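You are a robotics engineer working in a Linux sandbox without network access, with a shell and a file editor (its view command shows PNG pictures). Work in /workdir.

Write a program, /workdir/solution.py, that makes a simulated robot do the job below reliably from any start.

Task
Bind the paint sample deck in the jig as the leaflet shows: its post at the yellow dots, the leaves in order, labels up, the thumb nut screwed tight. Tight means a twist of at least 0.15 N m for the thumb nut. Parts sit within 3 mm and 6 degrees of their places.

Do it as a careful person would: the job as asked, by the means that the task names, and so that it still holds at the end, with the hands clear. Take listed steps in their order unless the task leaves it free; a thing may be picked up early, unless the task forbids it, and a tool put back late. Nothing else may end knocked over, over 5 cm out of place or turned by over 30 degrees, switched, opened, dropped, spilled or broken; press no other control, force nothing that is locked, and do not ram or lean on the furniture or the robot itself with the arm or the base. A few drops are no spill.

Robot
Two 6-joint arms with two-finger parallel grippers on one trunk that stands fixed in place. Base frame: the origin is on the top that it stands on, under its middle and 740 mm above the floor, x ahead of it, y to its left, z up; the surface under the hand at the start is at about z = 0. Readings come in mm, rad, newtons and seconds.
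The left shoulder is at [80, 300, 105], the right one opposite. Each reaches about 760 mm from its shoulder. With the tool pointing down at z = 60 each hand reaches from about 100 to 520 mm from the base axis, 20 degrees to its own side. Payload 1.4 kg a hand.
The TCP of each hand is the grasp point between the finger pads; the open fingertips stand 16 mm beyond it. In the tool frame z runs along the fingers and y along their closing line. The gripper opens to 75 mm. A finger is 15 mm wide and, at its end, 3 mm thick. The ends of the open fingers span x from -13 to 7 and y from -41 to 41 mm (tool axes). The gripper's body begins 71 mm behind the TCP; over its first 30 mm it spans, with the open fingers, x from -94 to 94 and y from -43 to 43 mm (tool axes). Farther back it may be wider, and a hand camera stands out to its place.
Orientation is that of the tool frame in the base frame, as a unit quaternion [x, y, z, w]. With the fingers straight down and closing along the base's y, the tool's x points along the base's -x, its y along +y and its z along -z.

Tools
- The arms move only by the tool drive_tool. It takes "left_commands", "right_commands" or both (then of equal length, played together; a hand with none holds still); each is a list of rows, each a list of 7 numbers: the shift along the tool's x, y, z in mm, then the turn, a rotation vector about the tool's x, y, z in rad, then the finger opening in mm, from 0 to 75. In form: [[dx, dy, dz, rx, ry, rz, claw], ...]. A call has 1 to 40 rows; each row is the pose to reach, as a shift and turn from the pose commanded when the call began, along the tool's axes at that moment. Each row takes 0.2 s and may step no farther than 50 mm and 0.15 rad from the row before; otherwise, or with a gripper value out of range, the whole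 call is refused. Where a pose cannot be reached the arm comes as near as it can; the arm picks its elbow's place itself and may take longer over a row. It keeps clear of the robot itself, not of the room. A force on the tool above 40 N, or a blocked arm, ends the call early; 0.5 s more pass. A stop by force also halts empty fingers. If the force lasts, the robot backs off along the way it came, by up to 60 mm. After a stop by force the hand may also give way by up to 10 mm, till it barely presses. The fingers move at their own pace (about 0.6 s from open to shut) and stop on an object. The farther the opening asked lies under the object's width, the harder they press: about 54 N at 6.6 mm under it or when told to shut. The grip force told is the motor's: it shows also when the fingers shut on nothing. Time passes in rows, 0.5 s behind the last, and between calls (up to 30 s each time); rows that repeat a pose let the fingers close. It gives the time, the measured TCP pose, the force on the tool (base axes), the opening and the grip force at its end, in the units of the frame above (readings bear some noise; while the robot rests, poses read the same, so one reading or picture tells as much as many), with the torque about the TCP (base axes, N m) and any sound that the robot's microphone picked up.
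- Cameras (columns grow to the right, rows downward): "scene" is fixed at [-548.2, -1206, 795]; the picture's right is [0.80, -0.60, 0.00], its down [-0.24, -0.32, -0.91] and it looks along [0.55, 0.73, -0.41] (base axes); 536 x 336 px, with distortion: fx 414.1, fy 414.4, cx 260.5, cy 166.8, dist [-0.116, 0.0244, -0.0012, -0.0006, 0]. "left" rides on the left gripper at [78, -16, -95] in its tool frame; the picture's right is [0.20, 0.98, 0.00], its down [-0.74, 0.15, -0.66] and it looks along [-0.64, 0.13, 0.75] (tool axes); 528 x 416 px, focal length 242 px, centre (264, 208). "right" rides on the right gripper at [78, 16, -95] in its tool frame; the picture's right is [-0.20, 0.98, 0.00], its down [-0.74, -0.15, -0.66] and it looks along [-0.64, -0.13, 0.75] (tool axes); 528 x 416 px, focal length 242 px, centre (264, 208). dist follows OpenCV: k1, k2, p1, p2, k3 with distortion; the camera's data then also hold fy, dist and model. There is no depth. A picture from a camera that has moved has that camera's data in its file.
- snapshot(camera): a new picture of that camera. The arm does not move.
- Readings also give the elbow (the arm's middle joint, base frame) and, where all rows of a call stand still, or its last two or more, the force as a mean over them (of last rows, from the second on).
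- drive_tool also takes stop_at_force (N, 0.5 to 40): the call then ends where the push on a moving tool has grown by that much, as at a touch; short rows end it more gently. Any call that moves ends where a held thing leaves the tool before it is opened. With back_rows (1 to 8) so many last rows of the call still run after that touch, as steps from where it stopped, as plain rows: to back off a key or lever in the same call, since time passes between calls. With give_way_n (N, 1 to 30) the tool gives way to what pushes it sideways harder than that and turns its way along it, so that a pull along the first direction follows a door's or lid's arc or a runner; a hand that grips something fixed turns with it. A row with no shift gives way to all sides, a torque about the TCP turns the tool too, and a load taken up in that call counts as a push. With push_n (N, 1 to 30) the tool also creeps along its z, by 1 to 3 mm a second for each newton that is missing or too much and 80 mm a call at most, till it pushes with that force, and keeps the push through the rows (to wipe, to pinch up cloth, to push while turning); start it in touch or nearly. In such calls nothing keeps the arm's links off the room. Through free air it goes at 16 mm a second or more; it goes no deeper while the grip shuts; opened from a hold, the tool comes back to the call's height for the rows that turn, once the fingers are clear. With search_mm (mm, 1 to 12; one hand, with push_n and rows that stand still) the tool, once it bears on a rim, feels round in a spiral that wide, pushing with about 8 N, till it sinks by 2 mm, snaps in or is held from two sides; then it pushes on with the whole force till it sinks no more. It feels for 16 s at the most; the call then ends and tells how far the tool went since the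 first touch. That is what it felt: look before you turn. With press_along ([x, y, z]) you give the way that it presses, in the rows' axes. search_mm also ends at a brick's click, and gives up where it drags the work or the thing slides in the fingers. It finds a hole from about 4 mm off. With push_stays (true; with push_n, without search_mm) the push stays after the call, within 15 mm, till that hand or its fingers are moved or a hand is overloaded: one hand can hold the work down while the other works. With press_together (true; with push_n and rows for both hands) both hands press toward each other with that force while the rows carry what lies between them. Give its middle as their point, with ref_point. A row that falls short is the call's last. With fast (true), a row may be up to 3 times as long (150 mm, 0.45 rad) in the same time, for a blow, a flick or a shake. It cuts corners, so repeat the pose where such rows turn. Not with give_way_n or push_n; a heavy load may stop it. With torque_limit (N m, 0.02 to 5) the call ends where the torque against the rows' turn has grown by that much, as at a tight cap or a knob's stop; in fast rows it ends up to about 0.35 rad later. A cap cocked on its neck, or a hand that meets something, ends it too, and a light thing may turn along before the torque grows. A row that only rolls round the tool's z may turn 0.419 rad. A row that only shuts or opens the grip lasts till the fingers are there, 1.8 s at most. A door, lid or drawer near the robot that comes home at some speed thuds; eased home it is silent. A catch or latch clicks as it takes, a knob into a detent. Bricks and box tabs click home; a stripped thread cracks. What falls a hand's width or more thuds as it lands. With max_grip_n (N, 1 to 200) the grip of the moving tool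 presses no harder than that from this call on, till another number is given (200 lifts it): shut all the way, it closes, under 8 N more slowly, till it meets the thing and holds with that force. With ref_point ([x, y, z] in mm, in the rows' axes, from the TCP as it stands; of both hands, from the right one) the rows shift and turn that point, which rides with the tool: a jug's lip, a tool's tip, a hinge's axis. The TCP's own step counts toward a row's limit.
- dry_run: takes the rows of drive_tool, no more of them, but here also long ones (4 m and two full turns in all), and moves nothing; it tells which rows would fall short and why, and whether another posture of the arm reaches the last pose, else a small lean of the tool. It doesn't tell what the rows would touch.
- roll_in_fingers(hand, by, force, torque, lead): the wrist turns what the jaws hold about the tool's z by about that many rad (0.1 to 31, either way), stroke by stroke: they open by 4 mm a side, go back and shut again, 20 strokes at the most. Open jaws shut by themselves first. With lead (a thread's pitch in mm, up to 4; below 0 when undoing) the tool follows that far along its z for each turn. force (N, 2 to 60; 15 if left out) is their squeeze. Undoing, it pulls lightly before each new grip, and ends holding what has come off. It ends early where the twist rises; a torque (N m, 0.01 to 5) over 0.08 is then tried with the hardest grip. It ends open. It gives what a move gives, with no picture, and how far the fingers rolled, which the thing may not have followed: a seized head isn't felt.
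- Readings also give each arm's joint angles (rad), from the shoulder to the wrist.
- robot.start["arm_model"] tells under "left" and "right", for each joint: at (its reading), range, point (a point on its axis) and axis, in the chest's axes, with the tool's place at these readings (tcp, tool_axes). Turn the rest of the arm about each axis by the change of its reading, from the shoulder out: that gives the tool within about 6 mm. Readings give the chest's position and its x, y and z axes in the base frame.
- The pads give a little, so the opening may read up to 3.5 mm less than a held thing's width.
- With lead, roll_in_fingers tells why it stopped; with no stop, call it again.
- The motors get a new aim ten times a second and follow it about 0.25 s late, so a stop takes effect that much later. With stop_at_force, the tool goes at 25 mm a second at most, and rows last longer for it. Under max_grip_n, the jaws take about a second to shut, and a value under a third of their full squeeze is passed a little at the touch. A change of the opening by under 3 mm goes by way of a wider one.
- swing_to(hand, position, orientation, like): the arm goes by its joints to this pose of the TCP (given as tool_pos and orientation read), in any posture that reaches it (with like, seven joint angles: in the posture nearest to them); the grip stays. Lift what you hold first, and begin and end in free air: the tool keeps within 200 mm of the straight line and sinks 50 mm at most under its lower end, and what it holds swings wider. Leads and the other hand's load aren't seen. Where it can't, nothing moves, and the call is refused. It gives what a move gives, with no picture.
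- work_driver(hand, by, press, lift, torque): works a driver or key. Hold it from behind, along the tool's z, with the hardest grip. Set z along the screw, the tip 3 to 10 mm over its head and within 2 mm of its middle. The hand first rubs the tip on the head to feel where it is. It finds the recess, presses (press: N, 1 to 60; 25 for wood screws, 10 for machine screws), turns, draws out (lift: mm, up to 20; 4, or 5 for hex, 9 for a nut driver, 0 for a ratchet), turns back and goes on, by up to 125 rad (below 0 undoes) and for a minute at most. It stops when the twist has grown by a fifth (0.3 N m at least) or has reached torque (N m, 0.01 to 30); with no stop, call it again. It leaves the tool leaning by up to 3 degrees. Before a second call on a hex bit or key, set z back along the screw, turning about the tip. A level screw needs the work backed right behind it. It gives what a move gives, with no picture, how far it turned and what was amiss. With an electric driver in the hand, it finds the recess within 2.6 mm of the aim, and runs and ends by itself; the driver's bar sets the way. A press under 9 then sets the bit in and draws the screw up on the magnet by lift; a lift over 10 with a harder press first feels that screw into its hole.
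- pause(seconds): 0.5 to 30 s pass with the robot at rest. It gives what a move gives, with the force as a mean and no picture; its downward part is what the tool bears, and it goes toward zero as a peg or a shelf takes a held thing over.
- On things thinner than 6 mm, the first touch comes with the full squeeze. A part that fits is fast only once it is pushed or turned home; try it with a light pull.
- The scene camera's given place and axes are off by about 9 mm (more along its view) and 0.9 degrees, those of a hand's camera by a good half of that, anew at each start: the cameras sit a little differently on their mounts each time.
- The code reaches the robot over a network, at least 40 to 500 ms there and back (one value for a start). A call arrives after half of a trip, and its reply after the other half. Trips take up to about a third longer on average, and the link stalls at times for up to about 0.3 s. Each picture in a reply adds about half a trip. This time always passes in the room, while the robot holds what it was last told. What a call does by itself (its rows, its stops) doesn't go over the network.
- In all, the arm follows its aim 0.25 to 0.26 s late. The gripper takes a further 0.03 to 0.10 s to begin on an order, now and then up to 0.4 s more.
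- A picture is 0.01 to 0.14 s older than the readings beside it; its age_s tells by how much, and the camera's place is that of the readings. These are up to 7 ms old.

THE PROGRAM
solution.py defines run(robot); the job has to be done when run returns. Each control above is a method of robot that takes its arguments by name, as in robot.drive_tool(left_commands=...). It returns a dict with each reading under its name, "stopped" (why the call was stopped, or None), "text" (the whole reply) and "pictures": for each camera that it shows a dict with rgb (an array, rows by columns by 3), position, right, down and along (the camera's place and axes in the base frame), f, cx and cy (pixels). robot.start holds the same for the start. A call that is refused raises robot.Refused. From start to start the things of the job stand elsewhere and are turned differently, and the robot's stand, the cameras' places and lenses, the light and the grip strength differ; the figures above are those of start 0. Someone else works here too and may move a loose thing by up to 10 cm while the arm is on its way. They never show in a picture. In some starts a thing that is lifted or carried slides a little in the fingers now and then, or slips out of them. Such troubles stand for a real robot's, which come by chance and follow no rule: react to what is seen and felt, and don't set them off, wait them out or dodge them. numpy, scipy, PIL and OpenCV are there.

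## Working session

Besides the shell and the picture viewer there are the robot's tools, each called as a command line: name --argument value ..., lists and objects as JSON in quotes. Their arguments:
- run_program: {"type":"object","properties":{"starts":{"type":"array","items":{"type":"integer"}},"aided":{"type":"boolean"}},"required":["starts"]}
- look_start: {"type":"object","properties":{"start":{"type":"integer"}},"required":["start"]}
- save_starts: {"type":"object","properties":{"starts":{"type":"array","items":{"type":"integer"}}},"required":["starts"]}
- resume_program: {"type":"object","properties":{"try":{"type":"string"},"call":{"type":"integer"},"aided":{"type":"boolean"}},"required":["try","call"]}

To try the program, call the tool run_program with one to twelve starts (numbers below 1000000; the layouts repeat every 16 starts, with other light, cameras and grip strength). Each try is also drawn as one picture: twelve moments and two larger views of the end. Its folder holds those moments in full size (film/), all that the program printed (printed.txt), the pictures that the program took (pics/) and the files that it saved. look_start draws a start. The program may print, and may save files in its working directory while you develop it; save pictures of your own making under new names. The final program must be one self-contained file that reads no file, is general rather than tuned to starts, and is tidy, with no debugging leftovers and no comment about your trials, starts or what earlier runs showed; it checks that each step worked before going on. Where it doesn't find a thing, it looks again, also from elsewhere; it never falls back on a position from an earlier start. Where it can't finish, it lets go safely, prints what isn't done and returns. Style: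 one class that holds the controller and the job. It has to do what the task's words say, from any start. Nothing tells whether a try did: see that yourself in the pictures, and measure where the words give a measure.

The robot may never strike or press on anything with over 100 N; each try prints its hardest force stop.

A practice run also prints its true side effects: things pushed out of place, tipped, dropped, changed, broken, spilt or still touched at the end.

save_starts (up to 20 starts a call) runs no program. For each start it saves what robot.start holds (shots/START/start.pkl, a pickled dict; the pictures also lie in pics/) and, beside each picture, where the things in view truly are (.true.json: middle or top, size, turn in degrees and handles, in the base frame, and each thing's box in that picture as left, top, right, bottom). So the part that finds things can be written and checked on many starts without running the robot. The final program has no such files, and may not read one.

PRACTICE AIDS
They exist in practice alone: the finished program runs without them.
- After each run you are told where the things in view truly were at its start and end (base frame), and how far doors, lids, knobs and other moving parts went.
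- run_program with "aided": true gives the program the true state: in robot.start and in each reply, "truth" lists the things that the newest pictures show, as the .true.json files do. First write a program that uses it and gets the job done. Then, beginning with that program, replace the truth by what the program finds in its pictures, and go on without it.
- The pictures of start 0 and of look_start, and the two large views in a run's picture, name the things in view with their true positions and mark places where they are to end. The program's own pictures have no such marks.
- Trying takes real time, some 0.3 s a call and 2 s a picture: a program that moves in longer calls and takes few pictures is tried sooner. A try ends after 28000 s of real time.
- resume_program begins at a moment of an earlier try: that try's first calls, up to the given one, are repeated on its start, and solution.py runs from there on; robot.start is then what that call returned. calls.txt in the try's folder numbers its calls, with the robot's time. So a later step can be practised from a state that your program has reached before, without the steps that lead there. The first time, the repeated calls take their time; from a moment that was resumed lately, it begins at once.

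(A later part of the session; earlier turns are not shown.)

```bash
cd /workdir; cat src/10_geom.py src/20_shapes.py src/30_view.py src/40_things.py
```

```text
"""Binds the paint sample deck: back cover, seven leaves, front cover, washer and thumb nut.

Lengths are in mm, angles in rad, poses are 4 x 4 matrices. The hand cameras fit edge models of the
parts to their pictures; one Kalman filter holds the parts' poses and the errors of arms and cameras.
"""
import contextlib
import functools
import itertools
from types import SimpleNamespace

import cv2
import numpy as np
from scipy.spatial import ConvexHull
from scipy.spatial.transform import Rotation

DEG = np.pi / 180
UP = np.array([0.0, 0.0, 1.0])
ORIGIN = np.zeros(3)


# ---------------------------------------------------------------- poses

def turn(vector):
    return cv2.Rodrigues(np.array(vector, float))[0]


def turn_of(matrix):
    return Rotation.from_matrix(matrix).as_rotvec()


def pose(place=ORIGIN, axes=None):
    T = np.eye(4)
    T[:3, 3] = place
    if axes is not None:
        T[:3, :3] = axes
    return T


def flat(x, y, z, heading=0.0):
    return pose((x, y, z), turn((0, 0, heading)))


def pointing_down(x, y, z, heading=0.0, pitch=0.0):
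    """A tool pose whose camera looks along the heading, the fingers leaning forward by the pitch."""
    return flat(x, y, z, heading) @ pose(axes=turn((0, np.pi - pitch, 0)))


def inverse(T):
    return pose(-T[:3, :3].T @ T[:3, 3], T[:3, :3].T)


def carry(T, points):
    return np.asarray(points, float) @ T[:3, :3].T + T[:3, 3]


def nudge(step):
    return pose(step[:3], turn(step[3:]))


def step_of(T):
    return np.concatenate([T[:3, 3], turn_of(T[:3, :3])])


def raised(T, height):
    return pose(height * UP) @ T


def heading_of(T):
    return np.arctan2(T[1, 0], T[0, 0])


def tilt_of(T):
    return np.arccos(np.clip(T[2, 2], -1, 1))


def wrap(angle):
    return (angle + np.pi) % (2 * np.pi) - np.pi


def length(v):
    return np.linalg.norm(v, axis=-1)


def unit(v):
    return v / np.maximum(length(v)[..., None], 1e-9)


# ---------------------------------------------------------------- arm kinematics

def forward(arm, q):
    """The tool's pose at these joint angles, and its Jacobian (base axes, about the TCP)."""
    R, shift = np.eye(3), ORIGIN
    axes, points = np.empty((6, 3)), np.empty((6, 3))
    for j in range(6):
        axes[j], points[j] = R @ arm.axis[j], R @ arm.point[j] + shift
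        R = R @ turn(arm.axis[j] * (q[j] - arm.rest[j]))
        shift = points[j] - R @ arm.point[j]
    T = pose(shift, R) @ arm.home
    return T, np.vstack([np.cross(axes, T[:3, 3] - points).T, axes.T])


def solve(arm, goal, q=None, margin=0.0):
    """Joint angles for a tool pose, kept a margin off their limits; out of reach, the place counts most."""
    if q is None:
        dx, dy = goal[:2, 3] - arm.point[0, :2]
        bearing = np.arctan2(dy, dx)
        q = arm.rest.copy()
        q[0] = bearing * arm.axis[0, 2]
        q[5] = wrap(heading_of(goal) + np.pi - bearing) * arm.axis[5, 2]
    weight = np.array([1, 1, 1, 50, 50, 50])
    low, high = arm.low + margin * np.array([1, 1, 3, 1, 1, 1]), arm.high - margin
    q = np.clip(q, low, high)
    for _ in range(30):
        T, J = forward(arm, q)
        miss = weight * np.concatenate([goal[:3, 3] - T[:3, 3], turn_of(goal[:3, :3] @ T[:3, :3].T)])
        J = J * weight[:, None]
        step = np.linalg.solve(J.T @ J + 9 * np.eye(6), J.T @ miss)
        J = J * ~(((q <= low) & (step < 0)) | ((q >= high) & (step > 0)))
        step = np.linalg.solve(J.T @ J + 9 * np.eye(6), J.T @ miss)
        q = np.clip(q + step * min(1.0, 0.5 / max(np.abs(step).max(), 1e-9)), low, high)
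        if np.abs(step).max() < 5e-5:
            break
    return q

# ---------------------------------------------------------------- edge models

def box(x, y, z):
    return np.array(list(itertools.product(x, y, z)), float)


def rounded_box(x, y, bottom, top, cut):
    return np.concatenate([box((-x + a, x - a), (-y + b, y - b), (bottom + c, top - c)) for a, b, c in cut * (1 - np.eye(3))])


def ring(x, y, z, radius, n=24):
    a = np.arange(n) * 2 * np.pi / n
    return np.c_[x + radius * np.cos(a), y + radius * np.sin(a), np.full(n, float(z))]


def oblong(x0, x1, y, z=0.0):
    return np.array([(x0, y, z), (x1, y, z), (x1, -y, z), (x0, -y, z)], float)


def make_shape(solids, marks=(), spacing=3.0):
    """Convex solids and outlines on their top, both as (tag, corners), kept as points along their edges."""
    edges, hulls = [], []
    for tag, corners in solids:
        hull = ConvexHull(corners)
        hulls.append((np.unique(hull.equations.round(6), axis=0), hull.points))
        for i, k in itertools.product(range(len(hull.neighbors)), range(3)):
            j = hull.neighbors[i, k]
            a, b = hull.equations[i, :3], hull.equations[j, :3]
            if tag and i < j and a @ b < 0.9999:
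                edges.append((tag, *hull.points[np.delete(hull.simplices[i], k)], a, b, a @ b > 0.94 or tag == "rounded"))
    for tag, outline in marks:
        edges += [(tag, p, q, UP, UP, False) for p, q in zip(outline, np.roll(outline, -1, 0))]
    rows = []
    for tag, p, q, a, b, smooth in edges:
        n = max(1, int(length(q - p) / spacing))
        rows += [(tag, p + (q - p) * (i + 0.5) / n, unit(q - p), a, b, smooth) for i in range(n)]
    names = ("tag", "point", "along", "face_a", "face_b", "smooth")
    return SimpleNamespace(solids=hulls, **dict(zip(names, map(np.array, zip(*rows)))))


def hidden_by(shape, points, eye):
    """Which points lie behind one of the shape's solids, seen from the eye (all in the shape's frame)."""
    hidden = np.zeros(len(points), bool)
    for planes, _ in shape.solids:
        rate = (eye - points) @ planes[:, :3].T
        rate = np.where(np.abs(rate) < 1e-9, 1e-9, rate)
        t = -(points @ planes[:, :3].T + planes[:, 3] + 0.05) / rate
        hidden |= np.where(rate < 0, t, 0).max(1).clip(0) < np.where(rate > 0, t, 1).min(1).clip(None, 1)
    return hidden


def distance_to(shape, points):
    """About how far each point lies outside the shape."""
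    return np.min([(points @ planes[:, :3].T + planes[:, 3]).max(1) for planes, _ in shape.solids], axis=0)


@functools.lru_cache(16)
def hand_shape(width):
    """The fingers at an opening and the gripper's body, in the tool's frame."""
    solids = [("", box((-70, 8), (-70, 70), (-85, -58)))]
    for side in (1, -1):
        def level(z, far, inner, outer):
            return [(x, side * (width / 2 + y), z) for x, y in ((6.8, inner), (far, inner), (6.8, outer), (far, inner + 1.5))]
        knee = level(-10.2, -28.6, 1.1, 7.4)
        solids += [("finger", np.array(level(16, -3.5, -0.1, 2.8) + [(-15.5, side * (width / 2 + 0.4), 5.2)] + knee)),
                   ("finger", np.array(knee + level(-48, -61, 3.0, 22.8))),
                   ("", np.array(level(-48, -61, 3.0, 22.8) + level(-58, -69, 3.3, 27)))]
    return make_shape(solids)


def hand_points(width):
    """Points on the fingers and under the gripper's body, in the tool's frame."""
    return np.r_[hand_shape(width).point, box(np.linspace(-94, 94, 20), np.linspace(-43, 43, 9), (-71,)),
                 box(np.linspace(-70, 8, 7), (-70, -55, 55, 70), (-58,))]


# A part's frame lies in the middle of its top face, the post's in its tip, the jig's under its middle; x points to the post.
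POST_X, POST_HEIGHT, THICK = 57.0, 36.0, 3.0
JIG_BASE, JIG_BED, JIG_STOP, JIG_TOP = 10.1, 26.7, 29.4, 60.8
PLATE = ("rim", box((-75, 75), (-23, 23), (-THICK, 0)))
HOLE = ("hole", ring(POST_X, 0, 0, 3.4, 16))
LEAF = make_shape([PLATE], [HOLE, ("label", oblong(-67.2, -42.8, 20.2))])
FRONT_COVER = make_shape([PLATE], [HOLE, ("label", oblong(-66.7, -43.3, 19.8))])
SHAFT = [np.r_[ring(0, 0, -POST_HEIGHT, 2.5), ring(0, 0, -14, 2.5)], np.r_[ring(0, 0, -14, 3), ring(0, 0, -1.3, 3), ring(0, 0, -0.3, 2)]]
POST = make_shape([("rounded", corners) for corners in SHAFT], spacing=1.2)
BACK_COVER = make_shape([PLATE] + [("rounded", corners + (POST_X, 0, POST_HEIGHT)) for corners in SHAFT])
WASHER = make_shape([("rim", np.r_[ring(0, 0, 0, 10.8, 32), ring(0, 0, -THICK, 10.8, 32)])], [("hole", ring(0, 0, 0, 3.35, 16))])
NUT = make_shape([("rim", np.r_[ring(0, 0, 0, 12.85, 32), ring(0, 0, -10, 12.85, 32)]),
                  ("", np.r_[ring(0, 0, -10, 6), ring(0, 0, -13, 6)])], [("hole", ring(0, 0, 0, 3.0, 16))])


def jig_shape(plates=0):
    """The jig, with as many plates in it as hide some of its edges."""
    solids = [("rounded", rounded_box(95.2, 45, 1.8, JIG_BASE, 1.55)), ("rounded", rounded_box(70.4, 17.9, 5, JIG_BED, 0.85))]
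    if plates:
        solids.append(("", box((-75.5, 75.5), (-23.5, 23.5), (JIG_BED - 1, JIG_BED + plates * THICK - 0.5))))
    for side in (1, -1):
        solids.append(("stop", box((side * 76.1, side * 85.2), (-11.8, 11.8), (JIG_BASE, JIG_STOP))))
        for ends, top in (((51.4, 65.1), 34.6), ((-51.5, -65.3), JIG_TOP)):
            profile = ((24, JIG_BASE), (24, top - 5.3), (27.1, top), (33, top), (33, JIG_BASE))
            solids.append(("guide", np.array([(x, side * y, z) for x in ends for y, z in profile])))
    return make_shape(solids, [("dot", ring(82.3, side * 30.2, JIG_BASE + 0.1, 8.2, 16)) for side in (1, -1)])


# ---------------------------------------------------------------- pictures (poses in the camera's frame)

GAMMA = 1.4


def make_view(picture):
    rgb = np.asarray(picture["rgb"], np.float32)[..., :3]
    return SimpleNamespace(rgb=rgb, f=picture["f"], centre=np.array([picture["cx"], picture["cy"]]) - 0.5,
                           size=np.array(rgb.shape[1::-1]), tone=cv2.GaussianBlur((rgb + 4) ** GAMMA, (0, 0), 0.6),
                           blocked=np.zeros(rgb.shape[:2], np.uint8), colours={})


def masked(view, blocked):
    return SimpleNamespace(**{**vars(view), "blocked": blocked, "colours": {}})


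def project(view, points):
    return view.f * points[..., :2] / np.maximum(points[..., 2:], 1.0) + view.centre


def in_sight(view, pixels):
    u, v = np.clip(pixels.round(), 0, view.size - 1).astype(int).T
    return ((pixels >= 2) & (pixels < view.size - 3)).all(-1) & (view.blocked[v, u] == 0)


def silhouette(view, shape, T, grow=0):
    """The pixels that a shape covers, grown or shrunk by some."""
    mask = np.zeros_like(view.blocked)
    for _, corners in shape.solids:
        points = carry(T, corners)
        if points[:, 2].min() > 5:
            cv2.fillConvexPoly(mask, cv2.convexHull((project(view, points) * 16).astype(np.int32)), 1, shift=4)
    disc = cv2.getStructuringElement(cv2.MORPH_ELLIPSE, (2 * abs(grow) + 1,) * 2)
    return (cv2.dilate if grow > 0 else cv2.erode)(mask, disc)


def sample(image, pixels):
    grid = pixels.reshape(-1, pixels.shape[-2], 2).astype(np.float32)
    values = cv2.remap(image, grid, None, cv2.INTER_LINEAR, borderMode=cv2.BORDER_CONSTANT)
    return values.reshape(pixels.shape[:-1] + image.shape[2:])


def visible_edges(view, shape, T, others=()):
    """Indices of the shape's edge points that the camera should see, past other (shape, pose) pairs."""
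    eye = inverse(T)[:3, 3]
    to_eye = unit(eye - shape.point)
    a, b = (to_eye * shape.face_a).sum(1), (to_eye * shape.face_b).sum(1)
    points = carry(T, shape.point)
    seen = np.where(shape.smooth, a * b < 0, np.maximum(a, b) > 0.02) & (points[:, 2] > 20)
    seen &= np.abs((to_eye * shape.along).sum(1)) < 0.97
    index = np.flatnonzero(seen & in_sight(view, project(view, points)))
    for other, place in ((shape, T), *others):
        back = inverse(place)
        index = index[~hidden_by(other, carry(back, points[index]), back[:3, 3])]
    return index


def finger_edges(view, shape, T):
    """The edge points on the outline of the fingers."""
    index = visible_edges(view, shape, T)
    index = index[shape.point[index, 2] > -42]
    u, v = project(view, carry(T, shape.point[index])).round().astype(int).T
    return index[silhouette(view, shape, T, -2)[v, u] == 0]


def match_edges(view, shape, T, index, reach):
    """For each edge point the picture's edge across it, within reach: its pixel, normal and strength."""
    points = carry(T, shape.point[index])
    pixels = project(view, points)
    along = unit(project(view, points + 0.1 * shape.along[index] @ T[:3, :3].T) - pixels)
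    normal = along[:, ::-1] * (1, -1)
    offsets = np.arange(-reach - 1.5, reach + 1.6, 0.5)
    line = pixels[:, None] + offsets[:, None] * normal[:, None]
    profile = sum(sample(view.tone, np.clip(line + k * along[:, None], 0, view.size - 1)) for k in (-1.2, 0, 1.2)) / 3
    change = (profile[:, 4:] - profile[:, :-4]) * profile.mean(1, keepdims=True) ** (0.5 / GAMMA - 1) / (2 * GAMMA)
    grey = change.mean(2, keepdims=True)
    strength = np.sqrt(grey[..., 0] ** 2 + 2.0 * ((change - grey) ** 2).sum(2))
    left, mid, right = strength[:, :-2], strength[:, 1:-1], strength[:, 2:]
    offsets = offsets[3:-3]
    score = np.sqrt(mid) * np.exp(-0.5 * (offsets / (0.7 * reach)) ** 2) * ((mid >= left) & (mid > right))
    rows, best = np.arange(len(index)), score.argmax(1)
    left, mid, right = left[rows, best], mid[rows, best], right[rows, best]
    shift = offsets[best] + 0.25 * (right - left) / np.maximum(2 * mid - left - right, 1e-6)
    found = score[rows, best] > 0
    return pixels + np.where(found, shift, 0)[:, None] * normal, normal, np.where(found, mid, 0)


def fit_edges(view, shape, start, spread, reach, select):
    """The shape's pose near a start of known covariance, from the edge points that select(pose) names.

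    Gives the pose, the curvature and slope of the picture's cost there, and which points were confirmed.
    """
    T, prior = start, np.linalg.inv(spread)
    for reach in np.maximum(reach * 0.75 ** np.arange(int(np.log(reach / 2) / 0.29) + 3), 2.0):
        index = select(T)
        if len(index) < 10:
            return None
        found, normal, strength = match_edges(view, shape, T, index, reach)
        for _ in range(2):
            points = carry(T, shape.point[index])
            miss = ((project(view, points) - found) * normal).sum(1)
            rate = np.c_[normal, -(normal * points[:, :2]).sum(1) / points[:, 2]] * (view.f / points[:, 2:]) @ T[:3, :3]
            J = np.c_[rate, np.cross(shape.point[index], rate)]
            weight = (np.minimum(strength, 1) / (1 + (miss / (0.25 * reach)) ** 2) / (0.35 * reach)) ** 2
            curvature, slope = J.T @ (J * weight[:, None]), J.T @ (weight * miss)
            step = -np.linalg.solve(curvature + prior, slope + prior @ step_of(inverse(start) @ T))
            T = T @ nudge(step)
    good = (np.abs(miss) < 0.8) & (strength > 0.45)
    return SimpleNamespace(pose=T, curvature=curvature, slope=slope + curvature @ step, index=index, good=good, quality=good.mean())


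# ---------------------------------------------------------------- colours

# Ranges of hue (degrees), saturation and brightness (1 is that of the picture's lighter parts).
# Brass is told from wood as being yellower or else deeper in colour, and it may glare.
COLOURS = {
    "purple": ((255, 295), (0.25, 2), (0.15, 9)), "blue": ((220, 240), (0.3, 2), (0.15, 9)),
    "teal": ((160, 192), (0.35, 2), (0.15, 9)), "green": ((98, 142), (0.28, 2), (0.15, 9)),
    "yellow": ((43, 66), (0.4, 2), (0.5, 9)), "orange": ((14, 31), (0.58, 2), (0.3, 9)),
    "red": ((-12, 12), (0.42, 2), (0.2, 9)), "jig blue": ((204, 221), (0.16, 0.66), (0.1, 9)),
    "brass": ((41.5, 76), (0.3, 2), (0.12, 9)),
    "dark": (None, (-1, 0.25), (-1, 0.62)), "white": (None, (-1, 0.24), (0.85, 9)), "any": (None, (-1, 2), (-1, 99))}
LEAF_ORDER = ("purple", "blue", "teal", "green", "yellow", "orange", "red")


def likeness(view, colour):
    """For each pixel, 1 where it has the colour, -1 where not and 0 where the hand is in the way."""
    if not view.colours:
        hue, saturation, brightness = cv2.split(cv2.cvtColor(cv2.GaussianBlur(view.rgb, (0, 0), 0.7), cv2.COLOR_RGB2HSV))
        view.colours["all"] = hue, saturation, brightness / np.percentile(brightness[view.blocked == 0], 75)
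    if colour not in view.colours:
        hue, saturation, brightness = view.colours["all"]
        hues, saturations, brightnesses = COLOURS[colour]
        inside = np.minimum(np.minimum(saturation - saturations[0], saturations[1] - saturation) / 0.06,
                            np.minimum(brightness - brightnesses[0], brightnesses[1] - brightness) / 0.08)
        if hues:
            off = hue - np.mean(hues) + (colour == "brass") * 30 * (saturation - 0.55)
            inside = np.minimum(inside, (np.ptp(hues) / 2 - np.abs((off + 180) % 360 - 180)) / 2.5)
        if colour == "brass":
            inside = np.maximum(inside, (view.rgb[..., 1] - 244) / 8)
        view.colours[colour] = (inside.clip(-1, 1) * (view.blocked == 0)).astype(np.float32)
    return view.colours[colour]


def colour_score(view, probes, poses):
    """For each pose, how well the picture has the probes' colours (up to 1), and how much of them it shows."""
    score = shown = 0.0
    for colour, weight, points in probes:
        pixels = project(view, points @ poses[:, :3, :3].transpose(0, 2, 1) + poses[:, None, :3, 3])
        score = score + weight * sample(likeness(view, colour), pixels).mean(1)
        shown = shown + abs(weight) * sample((view.blocked == 0).astype(np.float32), pixels).mean(1)
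    return score, shown


def scatter(T, spread, n, random):
    """Random poses round a pose."""
    steps = random.multivariate_normal(np.zeros(6), spread, n, method="cholesky")
    poses = np.tile(np.eye(4), (n, 1, 1))
    poses[:, :3, :3], poses[:, :3, 3] = Rotation.from_rotvec(steps[:, 3:]).as_matrix(), steps[:, :3]
    return T @ poses, steps


def colour_fit(view, probes, start, spread, random):
    """The pose near a start at which the colours fit best, by ever narrower random tries."""
    T, prior = start, np.linalg.inv(spread)
    for scale in (1.3, 0.8, 0.5, 0.3, 0.2, 0.1):
        poses, steps = scatter(T, spread * scale ** 2, 250, random)
        off = steps + step_of(inverse(start) @ T)
        score = colour_score(view, probes, poses)[0] - 0.004 * ((off @ prior) * off).sum(1)
        T = T @ nudge(steps[np.argsort(-score)[:8]].mean(0))
    return T


def grid(x, y, z=0.0):
    return box(np.linspace(*x), y, (z,))


def border(x, y, z=0.0):
    return np.r_[grid((-x + 6, x - 6, 10), (-y, y), z), box((-x, x), np.linspace(-y + 6, y - 6, 5), (z,))]


# Probes: a colour, the weight for (or against) it, and the points at which it should show. The main colour is first,
# and last is the mark that tells which way round a thing lies.
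def leaf_probes(colour):
    return [(colour, 0.45, np.r_[grid((-39, 72, 8), (-20.5, 0, 20.5)), box((-72,), (-18, 0, 18), (0,))]),
            (colour, -0.35, border(78, 26, -1.5)), (colour, -0.1, grid((-64, -46, 2), (-16, -6, 6, 16))),
            ("white", 0.1, grid((-64, -46, 2), (-16, -6, 6, 16)))]


FRONT_PROBES = [*[(colour, 0.08, box((10 * i - 30,), (-14, -5, 5, 14), (0,))) for i, colour in enumerate(LEAF_ORDER)],
                ("white", 0.3, np.r_[grid((39, 72, 4), (-20, -9, 9, 20)), grid((-38, 30, 5), (-20, 20))]),
                ("white", -0.14, grid((-64, -46, 2), (-16, 0, 16)))]
BACK_PROBES = [("dark", 0.45, grid((-72, 72, 9), (-20.5, -8, 8, 20.5))), ("dark", -0.4, border(78, 26.5, -1.5)),
               ("brass", 0.15, box((POST_X,), (0,), (8, 14, 20, 26, 31)))]
WASHER_PROBES = [("dark", 0.55, np.r_[ring(0, 0, 0, 6, 8), ring(0, 0, 0, 9.5, 12)]), ("dark", -0.45, ring(0, 0, -1.5, 14.5, 16))]
NUT_PROBES = [("brass", 0.55, np.r_[ring(0, 0, 0, 6.5, 8), ring(0, 0, 0, 11, 12), ring(0, 0, -9, 11, 12)]),
              ("brass", -0.45, ring(0, 0, -5, 20, 16))]
POST_PROBES = [("any", 1.0, box((0,), (0,), (0, -3, -6, -9)))]
JIG_PROBES = [("jig blue", 0.45, np.r_[grid((-91, 68, 9), (-41, -30, 30, 41), JIG_BASE), box((-91, 91), (-15, 0, 15), (JIG_BASE,))]),
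              ("jig blue", -0.35, border(100, 50, 4)), ("yellow", 0.2, box((80, 86), (-33, -28, 28, 33), (JIG_BASE,)))]

# The jig, the post as it stands in the jig, then the parts in the order in which the leaflet stacks them.
THINGS = [("jig", jig_shape(), JIG_PROBES), ("post", POST, POST_PROBES), ("back cover", BACK_COVER, BACK_PROBES),
          *[(colour + " leaf", LEAF, leaf_probes(colour)) for colour in LEAF_ORDER],
          ("front cover", FRONT_COVER, FRONT_PROBES), ("washer", WASHER, WASHER_PROBES), ("thumb nut", NUT, NUT_PROBES)]
```

```bash
cd /workdir; cat src/50_arm.py
```

```text
# ---------------------------------------------------------------- the controller and the job

OPEN, GAP, SQUEEZE, FIRM = 75.0, 19.0, 25.0, 50.0
PILOT, PRESS, TWIST, STEPS = 3.0, 6.0, 0.3, 30
TIP, PAD = np.array([1.6, 0.0, 16.0]), np.array([1.6, 0.0, 11.0])
MARGIN, LEAST_BEND = 2 * DEG, 25 * DEG
FRICTION = np.array([0.24, 0.6, 0.5, 0.32, 0.32, 0.31]) * DEG
SCATTER = np.array([0.08, 0.15, 0.15, 0.15, 0.1, 0.1]) * DEG
PLAY_WIDTH = 0.15 * DEG
SHIFTED = np.array([2.0, 2.0, 2.0, DEG, DEG, 1.5 * DEG])
LYING = np.array([5.0, 5.0, 8.0, 7 * DEG, 7 * DEG, 8 * DEG])
LEVEL = np.array([1.0, 1.0, 0.05, 0.01, 0.01, 1.0])
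FLOOR = np.array([0.15, 0.15, 0.25, 0.15 * DEG, 0.15 * DEG, 0.08 * DEG])

# What the filter holds of each arm, with its first guess and uncertainty: joint offsets, sag, gear play,
# an error that changes from place to place, the arm's place on the trunk and the camera's on its mount.
LOCAL = np.array([0.06, 0.09, 0.09, 0.12, 0.12, 0.12]) * DEG
ARM_GUESS = np.r_[np.zeros(6), np.array([0, -0.3, -0.1, -0.2, -0.7, 0, -0.12, -0.02, -0.02, -0.02, -0.02, 0]) * DEG, np.zeros(18)]
ARM_SPREAD = np.r_[np.array([0.7, 0.7, 0.7, 3, 3, 3]) * DEG, np.full(6, 0.5 * DEG), np.full(6, 0.07 * DEG), LOCAL,
                   4.0, 4.0, 4.0, np.full(3, 0.3 * DEG), 4.0, 4.0, 7.0, np.full(3, 0.45 * DEG)]


# Places from which to look over the table: the arm, the tool's x, y, z and its heading in degrees.
LOOKOUTS = [(0, 230, 255, 170, -10), (1, 330, -190, 170, 10), (1, 190, -220, 150, 10), (1, 460, -200, 150, 10),
            (1, 230, -290, 150, -85), (1, 180, -190, 150, 100), (1, 250, -60, 160, 30), (0, 260, 90, 160, -20),
            (0, 250, 400, 160, 20), (0, 170, 150, 150, -80), (0, 200, 300, 150, 85)]


def in_work_area(points):
    """Whether points lie over the table, short of the leaflet."""
    return (np.abs(points[..., :2] - (360, 70)) < (320, 470)).all(-1) & ~(points[..., :2] > (465, -80)).all(-1)


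def require(condition, trouble):
    if not condition:
        raise RuntimeError(trouble)


class DeckBinder:
    def __init__(self, robot):
        self.robot = robot
        self.state, self.spread = np.zeros(0), np.zeros((0, 0))
        self.arms = [self.make_arm(name) for name in ("left", "right")]
        self.things = [self.make_thing(*entry) for entry in THINGS]
        self.jig, self.post, *self.parts = self.things
        self.back, self.washer, self.nut = self.parts[0], self.parts[-2], self.parts[-1]
        self.stack, self.due, self.tub_x = [], self.back, 222.0
        self.random, self.readings = np.random.default_rng(0), None
        self.take_readings(robot.start)
        for arm in self.arms:
            arm.lever = forward(arm, arm.rest)[1][:3]

    def make_slots(self, guess, sigma):
        first = len(self.state)
        self.state = np.r_[self.state, guess]
        self.spread = np.diag(np.r_[np.diag(self.spread), np.square(sigma)])
        return np.arange(first, len(self.state))

    def make_arm(self, name):
        start = self.robot.start
        model, picture = start["arm_model"][name], start["pictures"][name]
        chest = pose(start["chest position"], np.transpose(start["chest axes"]))
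        real = length(np.array(model["axis"])) > 0.5
        low, high = np.array(model["range"])[real].T
        low[2] = max(low[2], LEAST_BEND)

        def frame(place, axes):
            return pose(place, Rotation.from_matrix(np.transpose(axes)).as_matrix())

        camera = frame(picture["position"], [picture[axis] for axis in ("right", "down", "along")])
        rest = np.array(model["at"])[real]
        return SimpleNamespace(
            name=name, rest=rest, low=low, high=high, point=carry(chest, np.array(model["point"])[real]),
            axis=unit(np.array(model["axis"])[real]) @ chest[:3, :3].T, home=chest @ frame(model["tcp"], model["tool_axes"]),
            mount=inverse(self.read_pose(start, name)) @ camera, slots=self.make_slots(ARM_GUESS, ARM_SPREAD),
            q=rest, lag=np.zeros(6), side=np.zeros(6), band=np.array([-FRICTION, FRICTION]),
            aim=OPEN, width=OPEN, span=0.0, held=None, source=None, bias=ORIGIN, lead=0.0, view=None, calibrated=False)

    def make_thing(self, name, shape, probes):
        return SimpleNamespace(name=name, shape=shape, probes=probes, round=shape is WASHER or shape is NUT,
                               width={"washer": 22.0, "thumb nut": 26.0}.get(name, 46.0), height=13.0 if shape is NUT else THICK,
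                               base=None, parent=None, last=None, sought=set(), rounds=0, tries=0, slots=self.make_slots(np.zeros(6), np.zeros(6)))

    # ------------------------------------------------------------ readings and motion

    @staticmethod
    def read_pose(reply, name):
        return pose(reply[name + "_tool_pos"], Rotation.from_quat(reply[name + "_orientation"]).as_matrix())

    @staticmethod
    def fell_short(reply):
        return bool(reply["stopped"]) or "out of reach" in reply["text"]

    def take_readings(self, reply):
        self.readings = reply
        for arm in self.arms:
            q = solve(arm, self.read_pose(reply, arm.name), arm.q, -8 * DEG)
            moved = q - arm.q
            arm.q, arm.lag, arm.width = q, arm.lag - moved, reply[arm.name + "_width"]
            if np.abs(moved).max() > 0.04 * DEG:
                arm.side = np.clip(arm.side + moved / PLAY_WIDTH, -1, 1)
                keep, local = np.exp(-length(moved) / (25 * DEG)), arm.slots[18:24]
                self.state[local] *= keep
                self.spread[local] *= keep
                self.spread[:, local] *= keep
                self.spread[local, local] += (1 - keep ** 2) * LOCAL ** 2
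        return reply

    def tool(self, arm, state=None, q=None):
        """Where the tool truly is at these joint readings. The joints' offsets cost little in place at the rest pose."""
        q = arm.q if q is None else q
        offset, sag, play, local, stand = (self.state if state is None else state)[arm.slots[:30]].reshape(5, 6)
        error = offset + sag * forward(arm, q)[1][2] / 300 + play * arm.side + local
        axes = turn(stand[3:])
        shift = stand[:3] - arm.lever @ offset + arm.home[:3, 3] - axes @ arm.home[:3, 3]
        return pose(shift, axes) @ forward(arm, q + error)[0]

    def posture(self, arm, goal, seed=None, margin=MARGIN):
        """The joint readings that truly put the tool at a pose. Both they and the true angles keep within the limits."""
        q = solve(arm, goal, seed, margin)
        goal = forward(arm, q)[0]
        for _ in range(2):
            q = solve(arm, goal @ inverse(self.tool(arm, q=q)) @ forward(arm, q)[0], q, margin)
        return q

    def reaches(self, arm, *goals, margin=MARGIN):
        misses = (step_of(inverse(goal) @ self.tool(arm, q=self.posture(arm, goal, margin=margin))) for goal in goals)
        return all(length(miss[:3]) < 1.5 and length(miss[3:]) < 0.3 * DEG for miss in misses)

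    @staticmethod
    def loads(arm, q):
        """How much more than usual each joint's friction is: the shoulder's grows with the reach."""
        return np.array([1, 0.1 + abs(forward(arm, q)[1][2, 1]) / 320, 1, 1, 1, 1])

    def follow(self, arm, postures, width=None, touching=False, **options):
        """Moves through the postures, each joint's command leading by what its friction takes."""
        arm.aim = arm.aim if width is None else width
        start, q, lag, commands = arm.q, arm.q, arm.lag, []
        for goal in postures:
            moving, band = np.abs(goal - q) > 0.03 * DEG, arm.band * self.loads(arm, goal)
            lag = np.where(moving, np.where(goal > q, band[1], band[0]), (lag + band.mean(0)) / 2)
            q = np.where(moving, goal, q)
            commands.append(np.clip(q + lag, arm.low + 1e-3, arm.high - 1e-3))
        reply = self.send(arm, commands, **options)
        if not touching and len(postures) <= 3 and not self.fell_short(reply):
            for row, asked in enumerate((q < start, q > start)):
                arm.band[row] += 0.3 * asked * np.clip(arm.lag / self.loads(arm, q) - arm.band[row], -FRICTION, FRICTION)
        return reply

    def send(self, arm, commands, **options):
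        """Sends commanded postures as rows, in as few calls as the limits on rows allow."""
        while True:
            back, rows, last = inverse(forward(arm, arm.q + arm.lag)[0]), [], np.zeros(6)
            for command in commands[:40]:
                step = step_of(back @ forward(arm, command)[0])
                if length(step[3:]) > 2.4:
                    break
                n = int(max(length(step[:3] - last[:3]) / 48, length(step[3:] - last[3:]) / 0.146)) + 1
                if len(rows) + n > 40:
                    break
                rows += [[*map(float, last + (step - last) * (i + 1) / n), float(arm.aim)] for i in range(n)]
                last, reached, commands = step, command, commands[1:]
            arm.lag = reached - arm.q
            reply = self.drive(arm, rows, **options)
            if arm.held and arm.width < arm.span - 5:
                self.lose(arm.held, "slipped out of the fingers")
            if self.fell_short(reply) or not commands:
                return reply

    def drive(self, arm, rows, **options):
        reply = self.take_readings(self.robot.drive_tool(**{arm.name + "_commands": rows}, **options))
        if self.fell_short(reply):
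            for each in self.arms:
                self.resume(each)
        return reply

    def resume(self, arm):
        """Commands the pose at which an arm stands, since a stop leaves the commands of both arms unknown."""
        place, axes, joints = (self.readings[arm.name + key] for key in ("_tool_pos", "_orientation", "_joint angles"))
        arm.lag = np.zeros(6)
        with contextlib.suppress(self.robot.Refused):
            self.take_readings(self.robot.swing_to(hand=arm.name, position=place, orientation=axes, like=joints))

    def line(self, arm, start, goal, q, stride=25.0):
        """Postures along a straight line of the tool."""
        step = step_of(inverse(start) @ goal)
        n = int(max(length(step[:3]) / stride, length(step[3:]) / (0.004 * stride))) + 1
        postures = []
        for i in range(1, n + 1):
            q = self.posture(arm, start @ nudge(step * i / n), q, MARGIN / 3)
            postures.append(q)
        return postures

    def slide(self, arm, goal, stride=25.0, **options):
        return self.follow(arm, self.line(arm, self.tool(arm), goal, arm.q, stride), **options)

    def arc(self, arm, first, last):
        """Postures from one to another by the joints, without a dip between them."""
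        J = forward(arm, (first + last) / 2)[1]
        n = int(max(length(J[:3] @ (last - first)) / 38, length(J[3:] @ (last - first)) / 0.125, np.abs(last - first).max() / 0.14)) + 1
        z_first, z_last = (forward(arm, q)[0][2, 3] for q in (first, last))
        postures = []
        for share in np.r_[np.arange(1, n) / n, 1 - 0.3 / n, 1.0]:
            q = first + share * (last - first)
            T = forward(arm, q)[0]
            postures.append(solve(arm, raised(T, z_first + share * (z_last - z_first) - T[2, 3]), q, MARGIN / 2))
        return postures

    def intrusion(self, points):
        """How far points reach into the room that is left to the leaflet ahead, and to the tub on the right."""
        x, y, z = points.T
        return np.array([np.minimum(y + 105, x - 385 - 0.5 * z).max(), np.min([x - self.tub_x, -330 - y, 100 - z], axis=0).max()])

    def route(self, arm, goal, height=82.0):
        """Postures that lift hand and load to a height, go over to the goal and down to it. A wide swing is drawn in."""
        start, points = self.tool(arm), hand_points(arm.width if arm.held else OPEN)
        if arm.held:
            points = np.r_[points, carry(inverse(self.in_hand(arm)), arm.held.shape.point)]
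        above_start, above_goal = (raised(T, max(0.0, height - carry(T, points)[:, 2].min())) for T in (start, goal))
        allowed = np.maximum(self.intrusion(carry(above_start, points)), self.intrusion(carry(above_goal, points))).clip(0) + 5

        def excess(way):
            return max(0.0, *((self.intrusion(carry(self.tool(arm, q=q), points)) - allowed).max() for q in way))

        postures = [arm.q] + (self.line(arm, start, above_start, arm.q) if above_start[2, 3] > start[2, 3] + 3 else [])
        first, last = postures[-1], self.posture(arm, above_goal)
        way = self.arc(arm, first, last)
        halfway = forward(arm, way[len(way) // 2])[0]
        for share in (1.0, 0.85, 0.7, 0.55):
            if excess(way) > 0:
                halfway[:2, 3] = share * (start + goal)[:2, 3] / 2 + (1 - share) * arm.point[0, :2]
                middle = solve(arm, halfway, (first + last) / 2, MARGIN)
                way = min(way, self.arc(arm, first, middle) + self.arc(arm, middle, last), key=excess)
        if above_goal[2, 3] > goal[2, 3]:
            way += self.line(arm, above_goal, goal, last, 15.0)
        return postures[1:] + way

    def travel(self, arm, goal, height=82.0, **options):
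        postures = self.route(arm, goal, height)
        reply = self.follow(arm, postures, **options)
        require(not self.fell_short(reply) or np.abs(arm.q - postures[-1]).max() < 3 * DEG, f"the {arm.name} arm's way is blocked")

    def point_rates(self, arm, point):
        """How each joint moves a point of the tool and turns the tool."""
        T, J = forward(arm, arm.q)
        return np.vstack([J[:3] + np.cross(J[3:].T, T[:3, :3] @ point).T, J[3:]])

    def sink_way(self, arm, point):
        """How the shoulder moves a point of the tool for each millimetre that it lifts it."""
        rate = self.point_rates(arm, point)[:3, 1]
        return rate / rate[2]

    def sink(self, arm, point, depth):
        """Lowers a point of the tool by the shoulder alone, while their friction holds the other joints still."""
        step = -depth / self.point_rates(arm, point)[2, 1] * np.eye(6)[1]
        self.follow(arm, [arm.q + share * step for share in np.linspace(0, 1, int(abs(depth) / 2) + 3)[1:]], touching=True)

    def settle(self, arm, goal, point, across, down, angle, tries):
        """Brings a point of the tool onto its goal in small steps, moving only the joints that are worth it.

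        Its miss across is taken along the way that it would sink.
        """
        scale = np.diag(1 / np.array([across, across, down, angle, angle, angle]))
        scale[:2, 2] = -self.sink_way(arm, point)[:2] / across
        for _ in range(tries):
            T, J = self.tool(arm), scale @ self.point_rates(arm, point)
            miss = scale @ np.r_[carry(goal, point) - carry(T, point), turn_of(goal[:3, :3] @ T[:3, :3].T)]
            if max(length(miss[:2]), abs(miss[2]), length(miss[3:])) < 1:
                return
            plans = []
            for used in itertools.product((0, 1), repeat=6):
                step = np.linalg.solve((J * used).T @ (J * used) + np.eye(6) / (3 * DEG) ** 2, (J * used).T @ miss)
                step = np.clip(arm.q + step, arm.low + MARGIN / 3, arm.high - MARGIN / 3) - arm.q
                doubt = SCATTER * used * np.where(step * arm.side < 0, 1.5, 1.0)
                plans.append((((J @ step - miss) ** 2).sum() + 0.25 * ((J * doubt) ** 2).sum(), step))
            step = min(plans, key=lambda plan: plan[0])[1]
            if np.abs(step).max() < 0.03 * DEG:
                return
            play = self.state[arm.slots[12:18]] * (np.sign(step) - arm.side) * (step != 0)
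            self.follow(arm, [arm.q + step - play] * 2)
```

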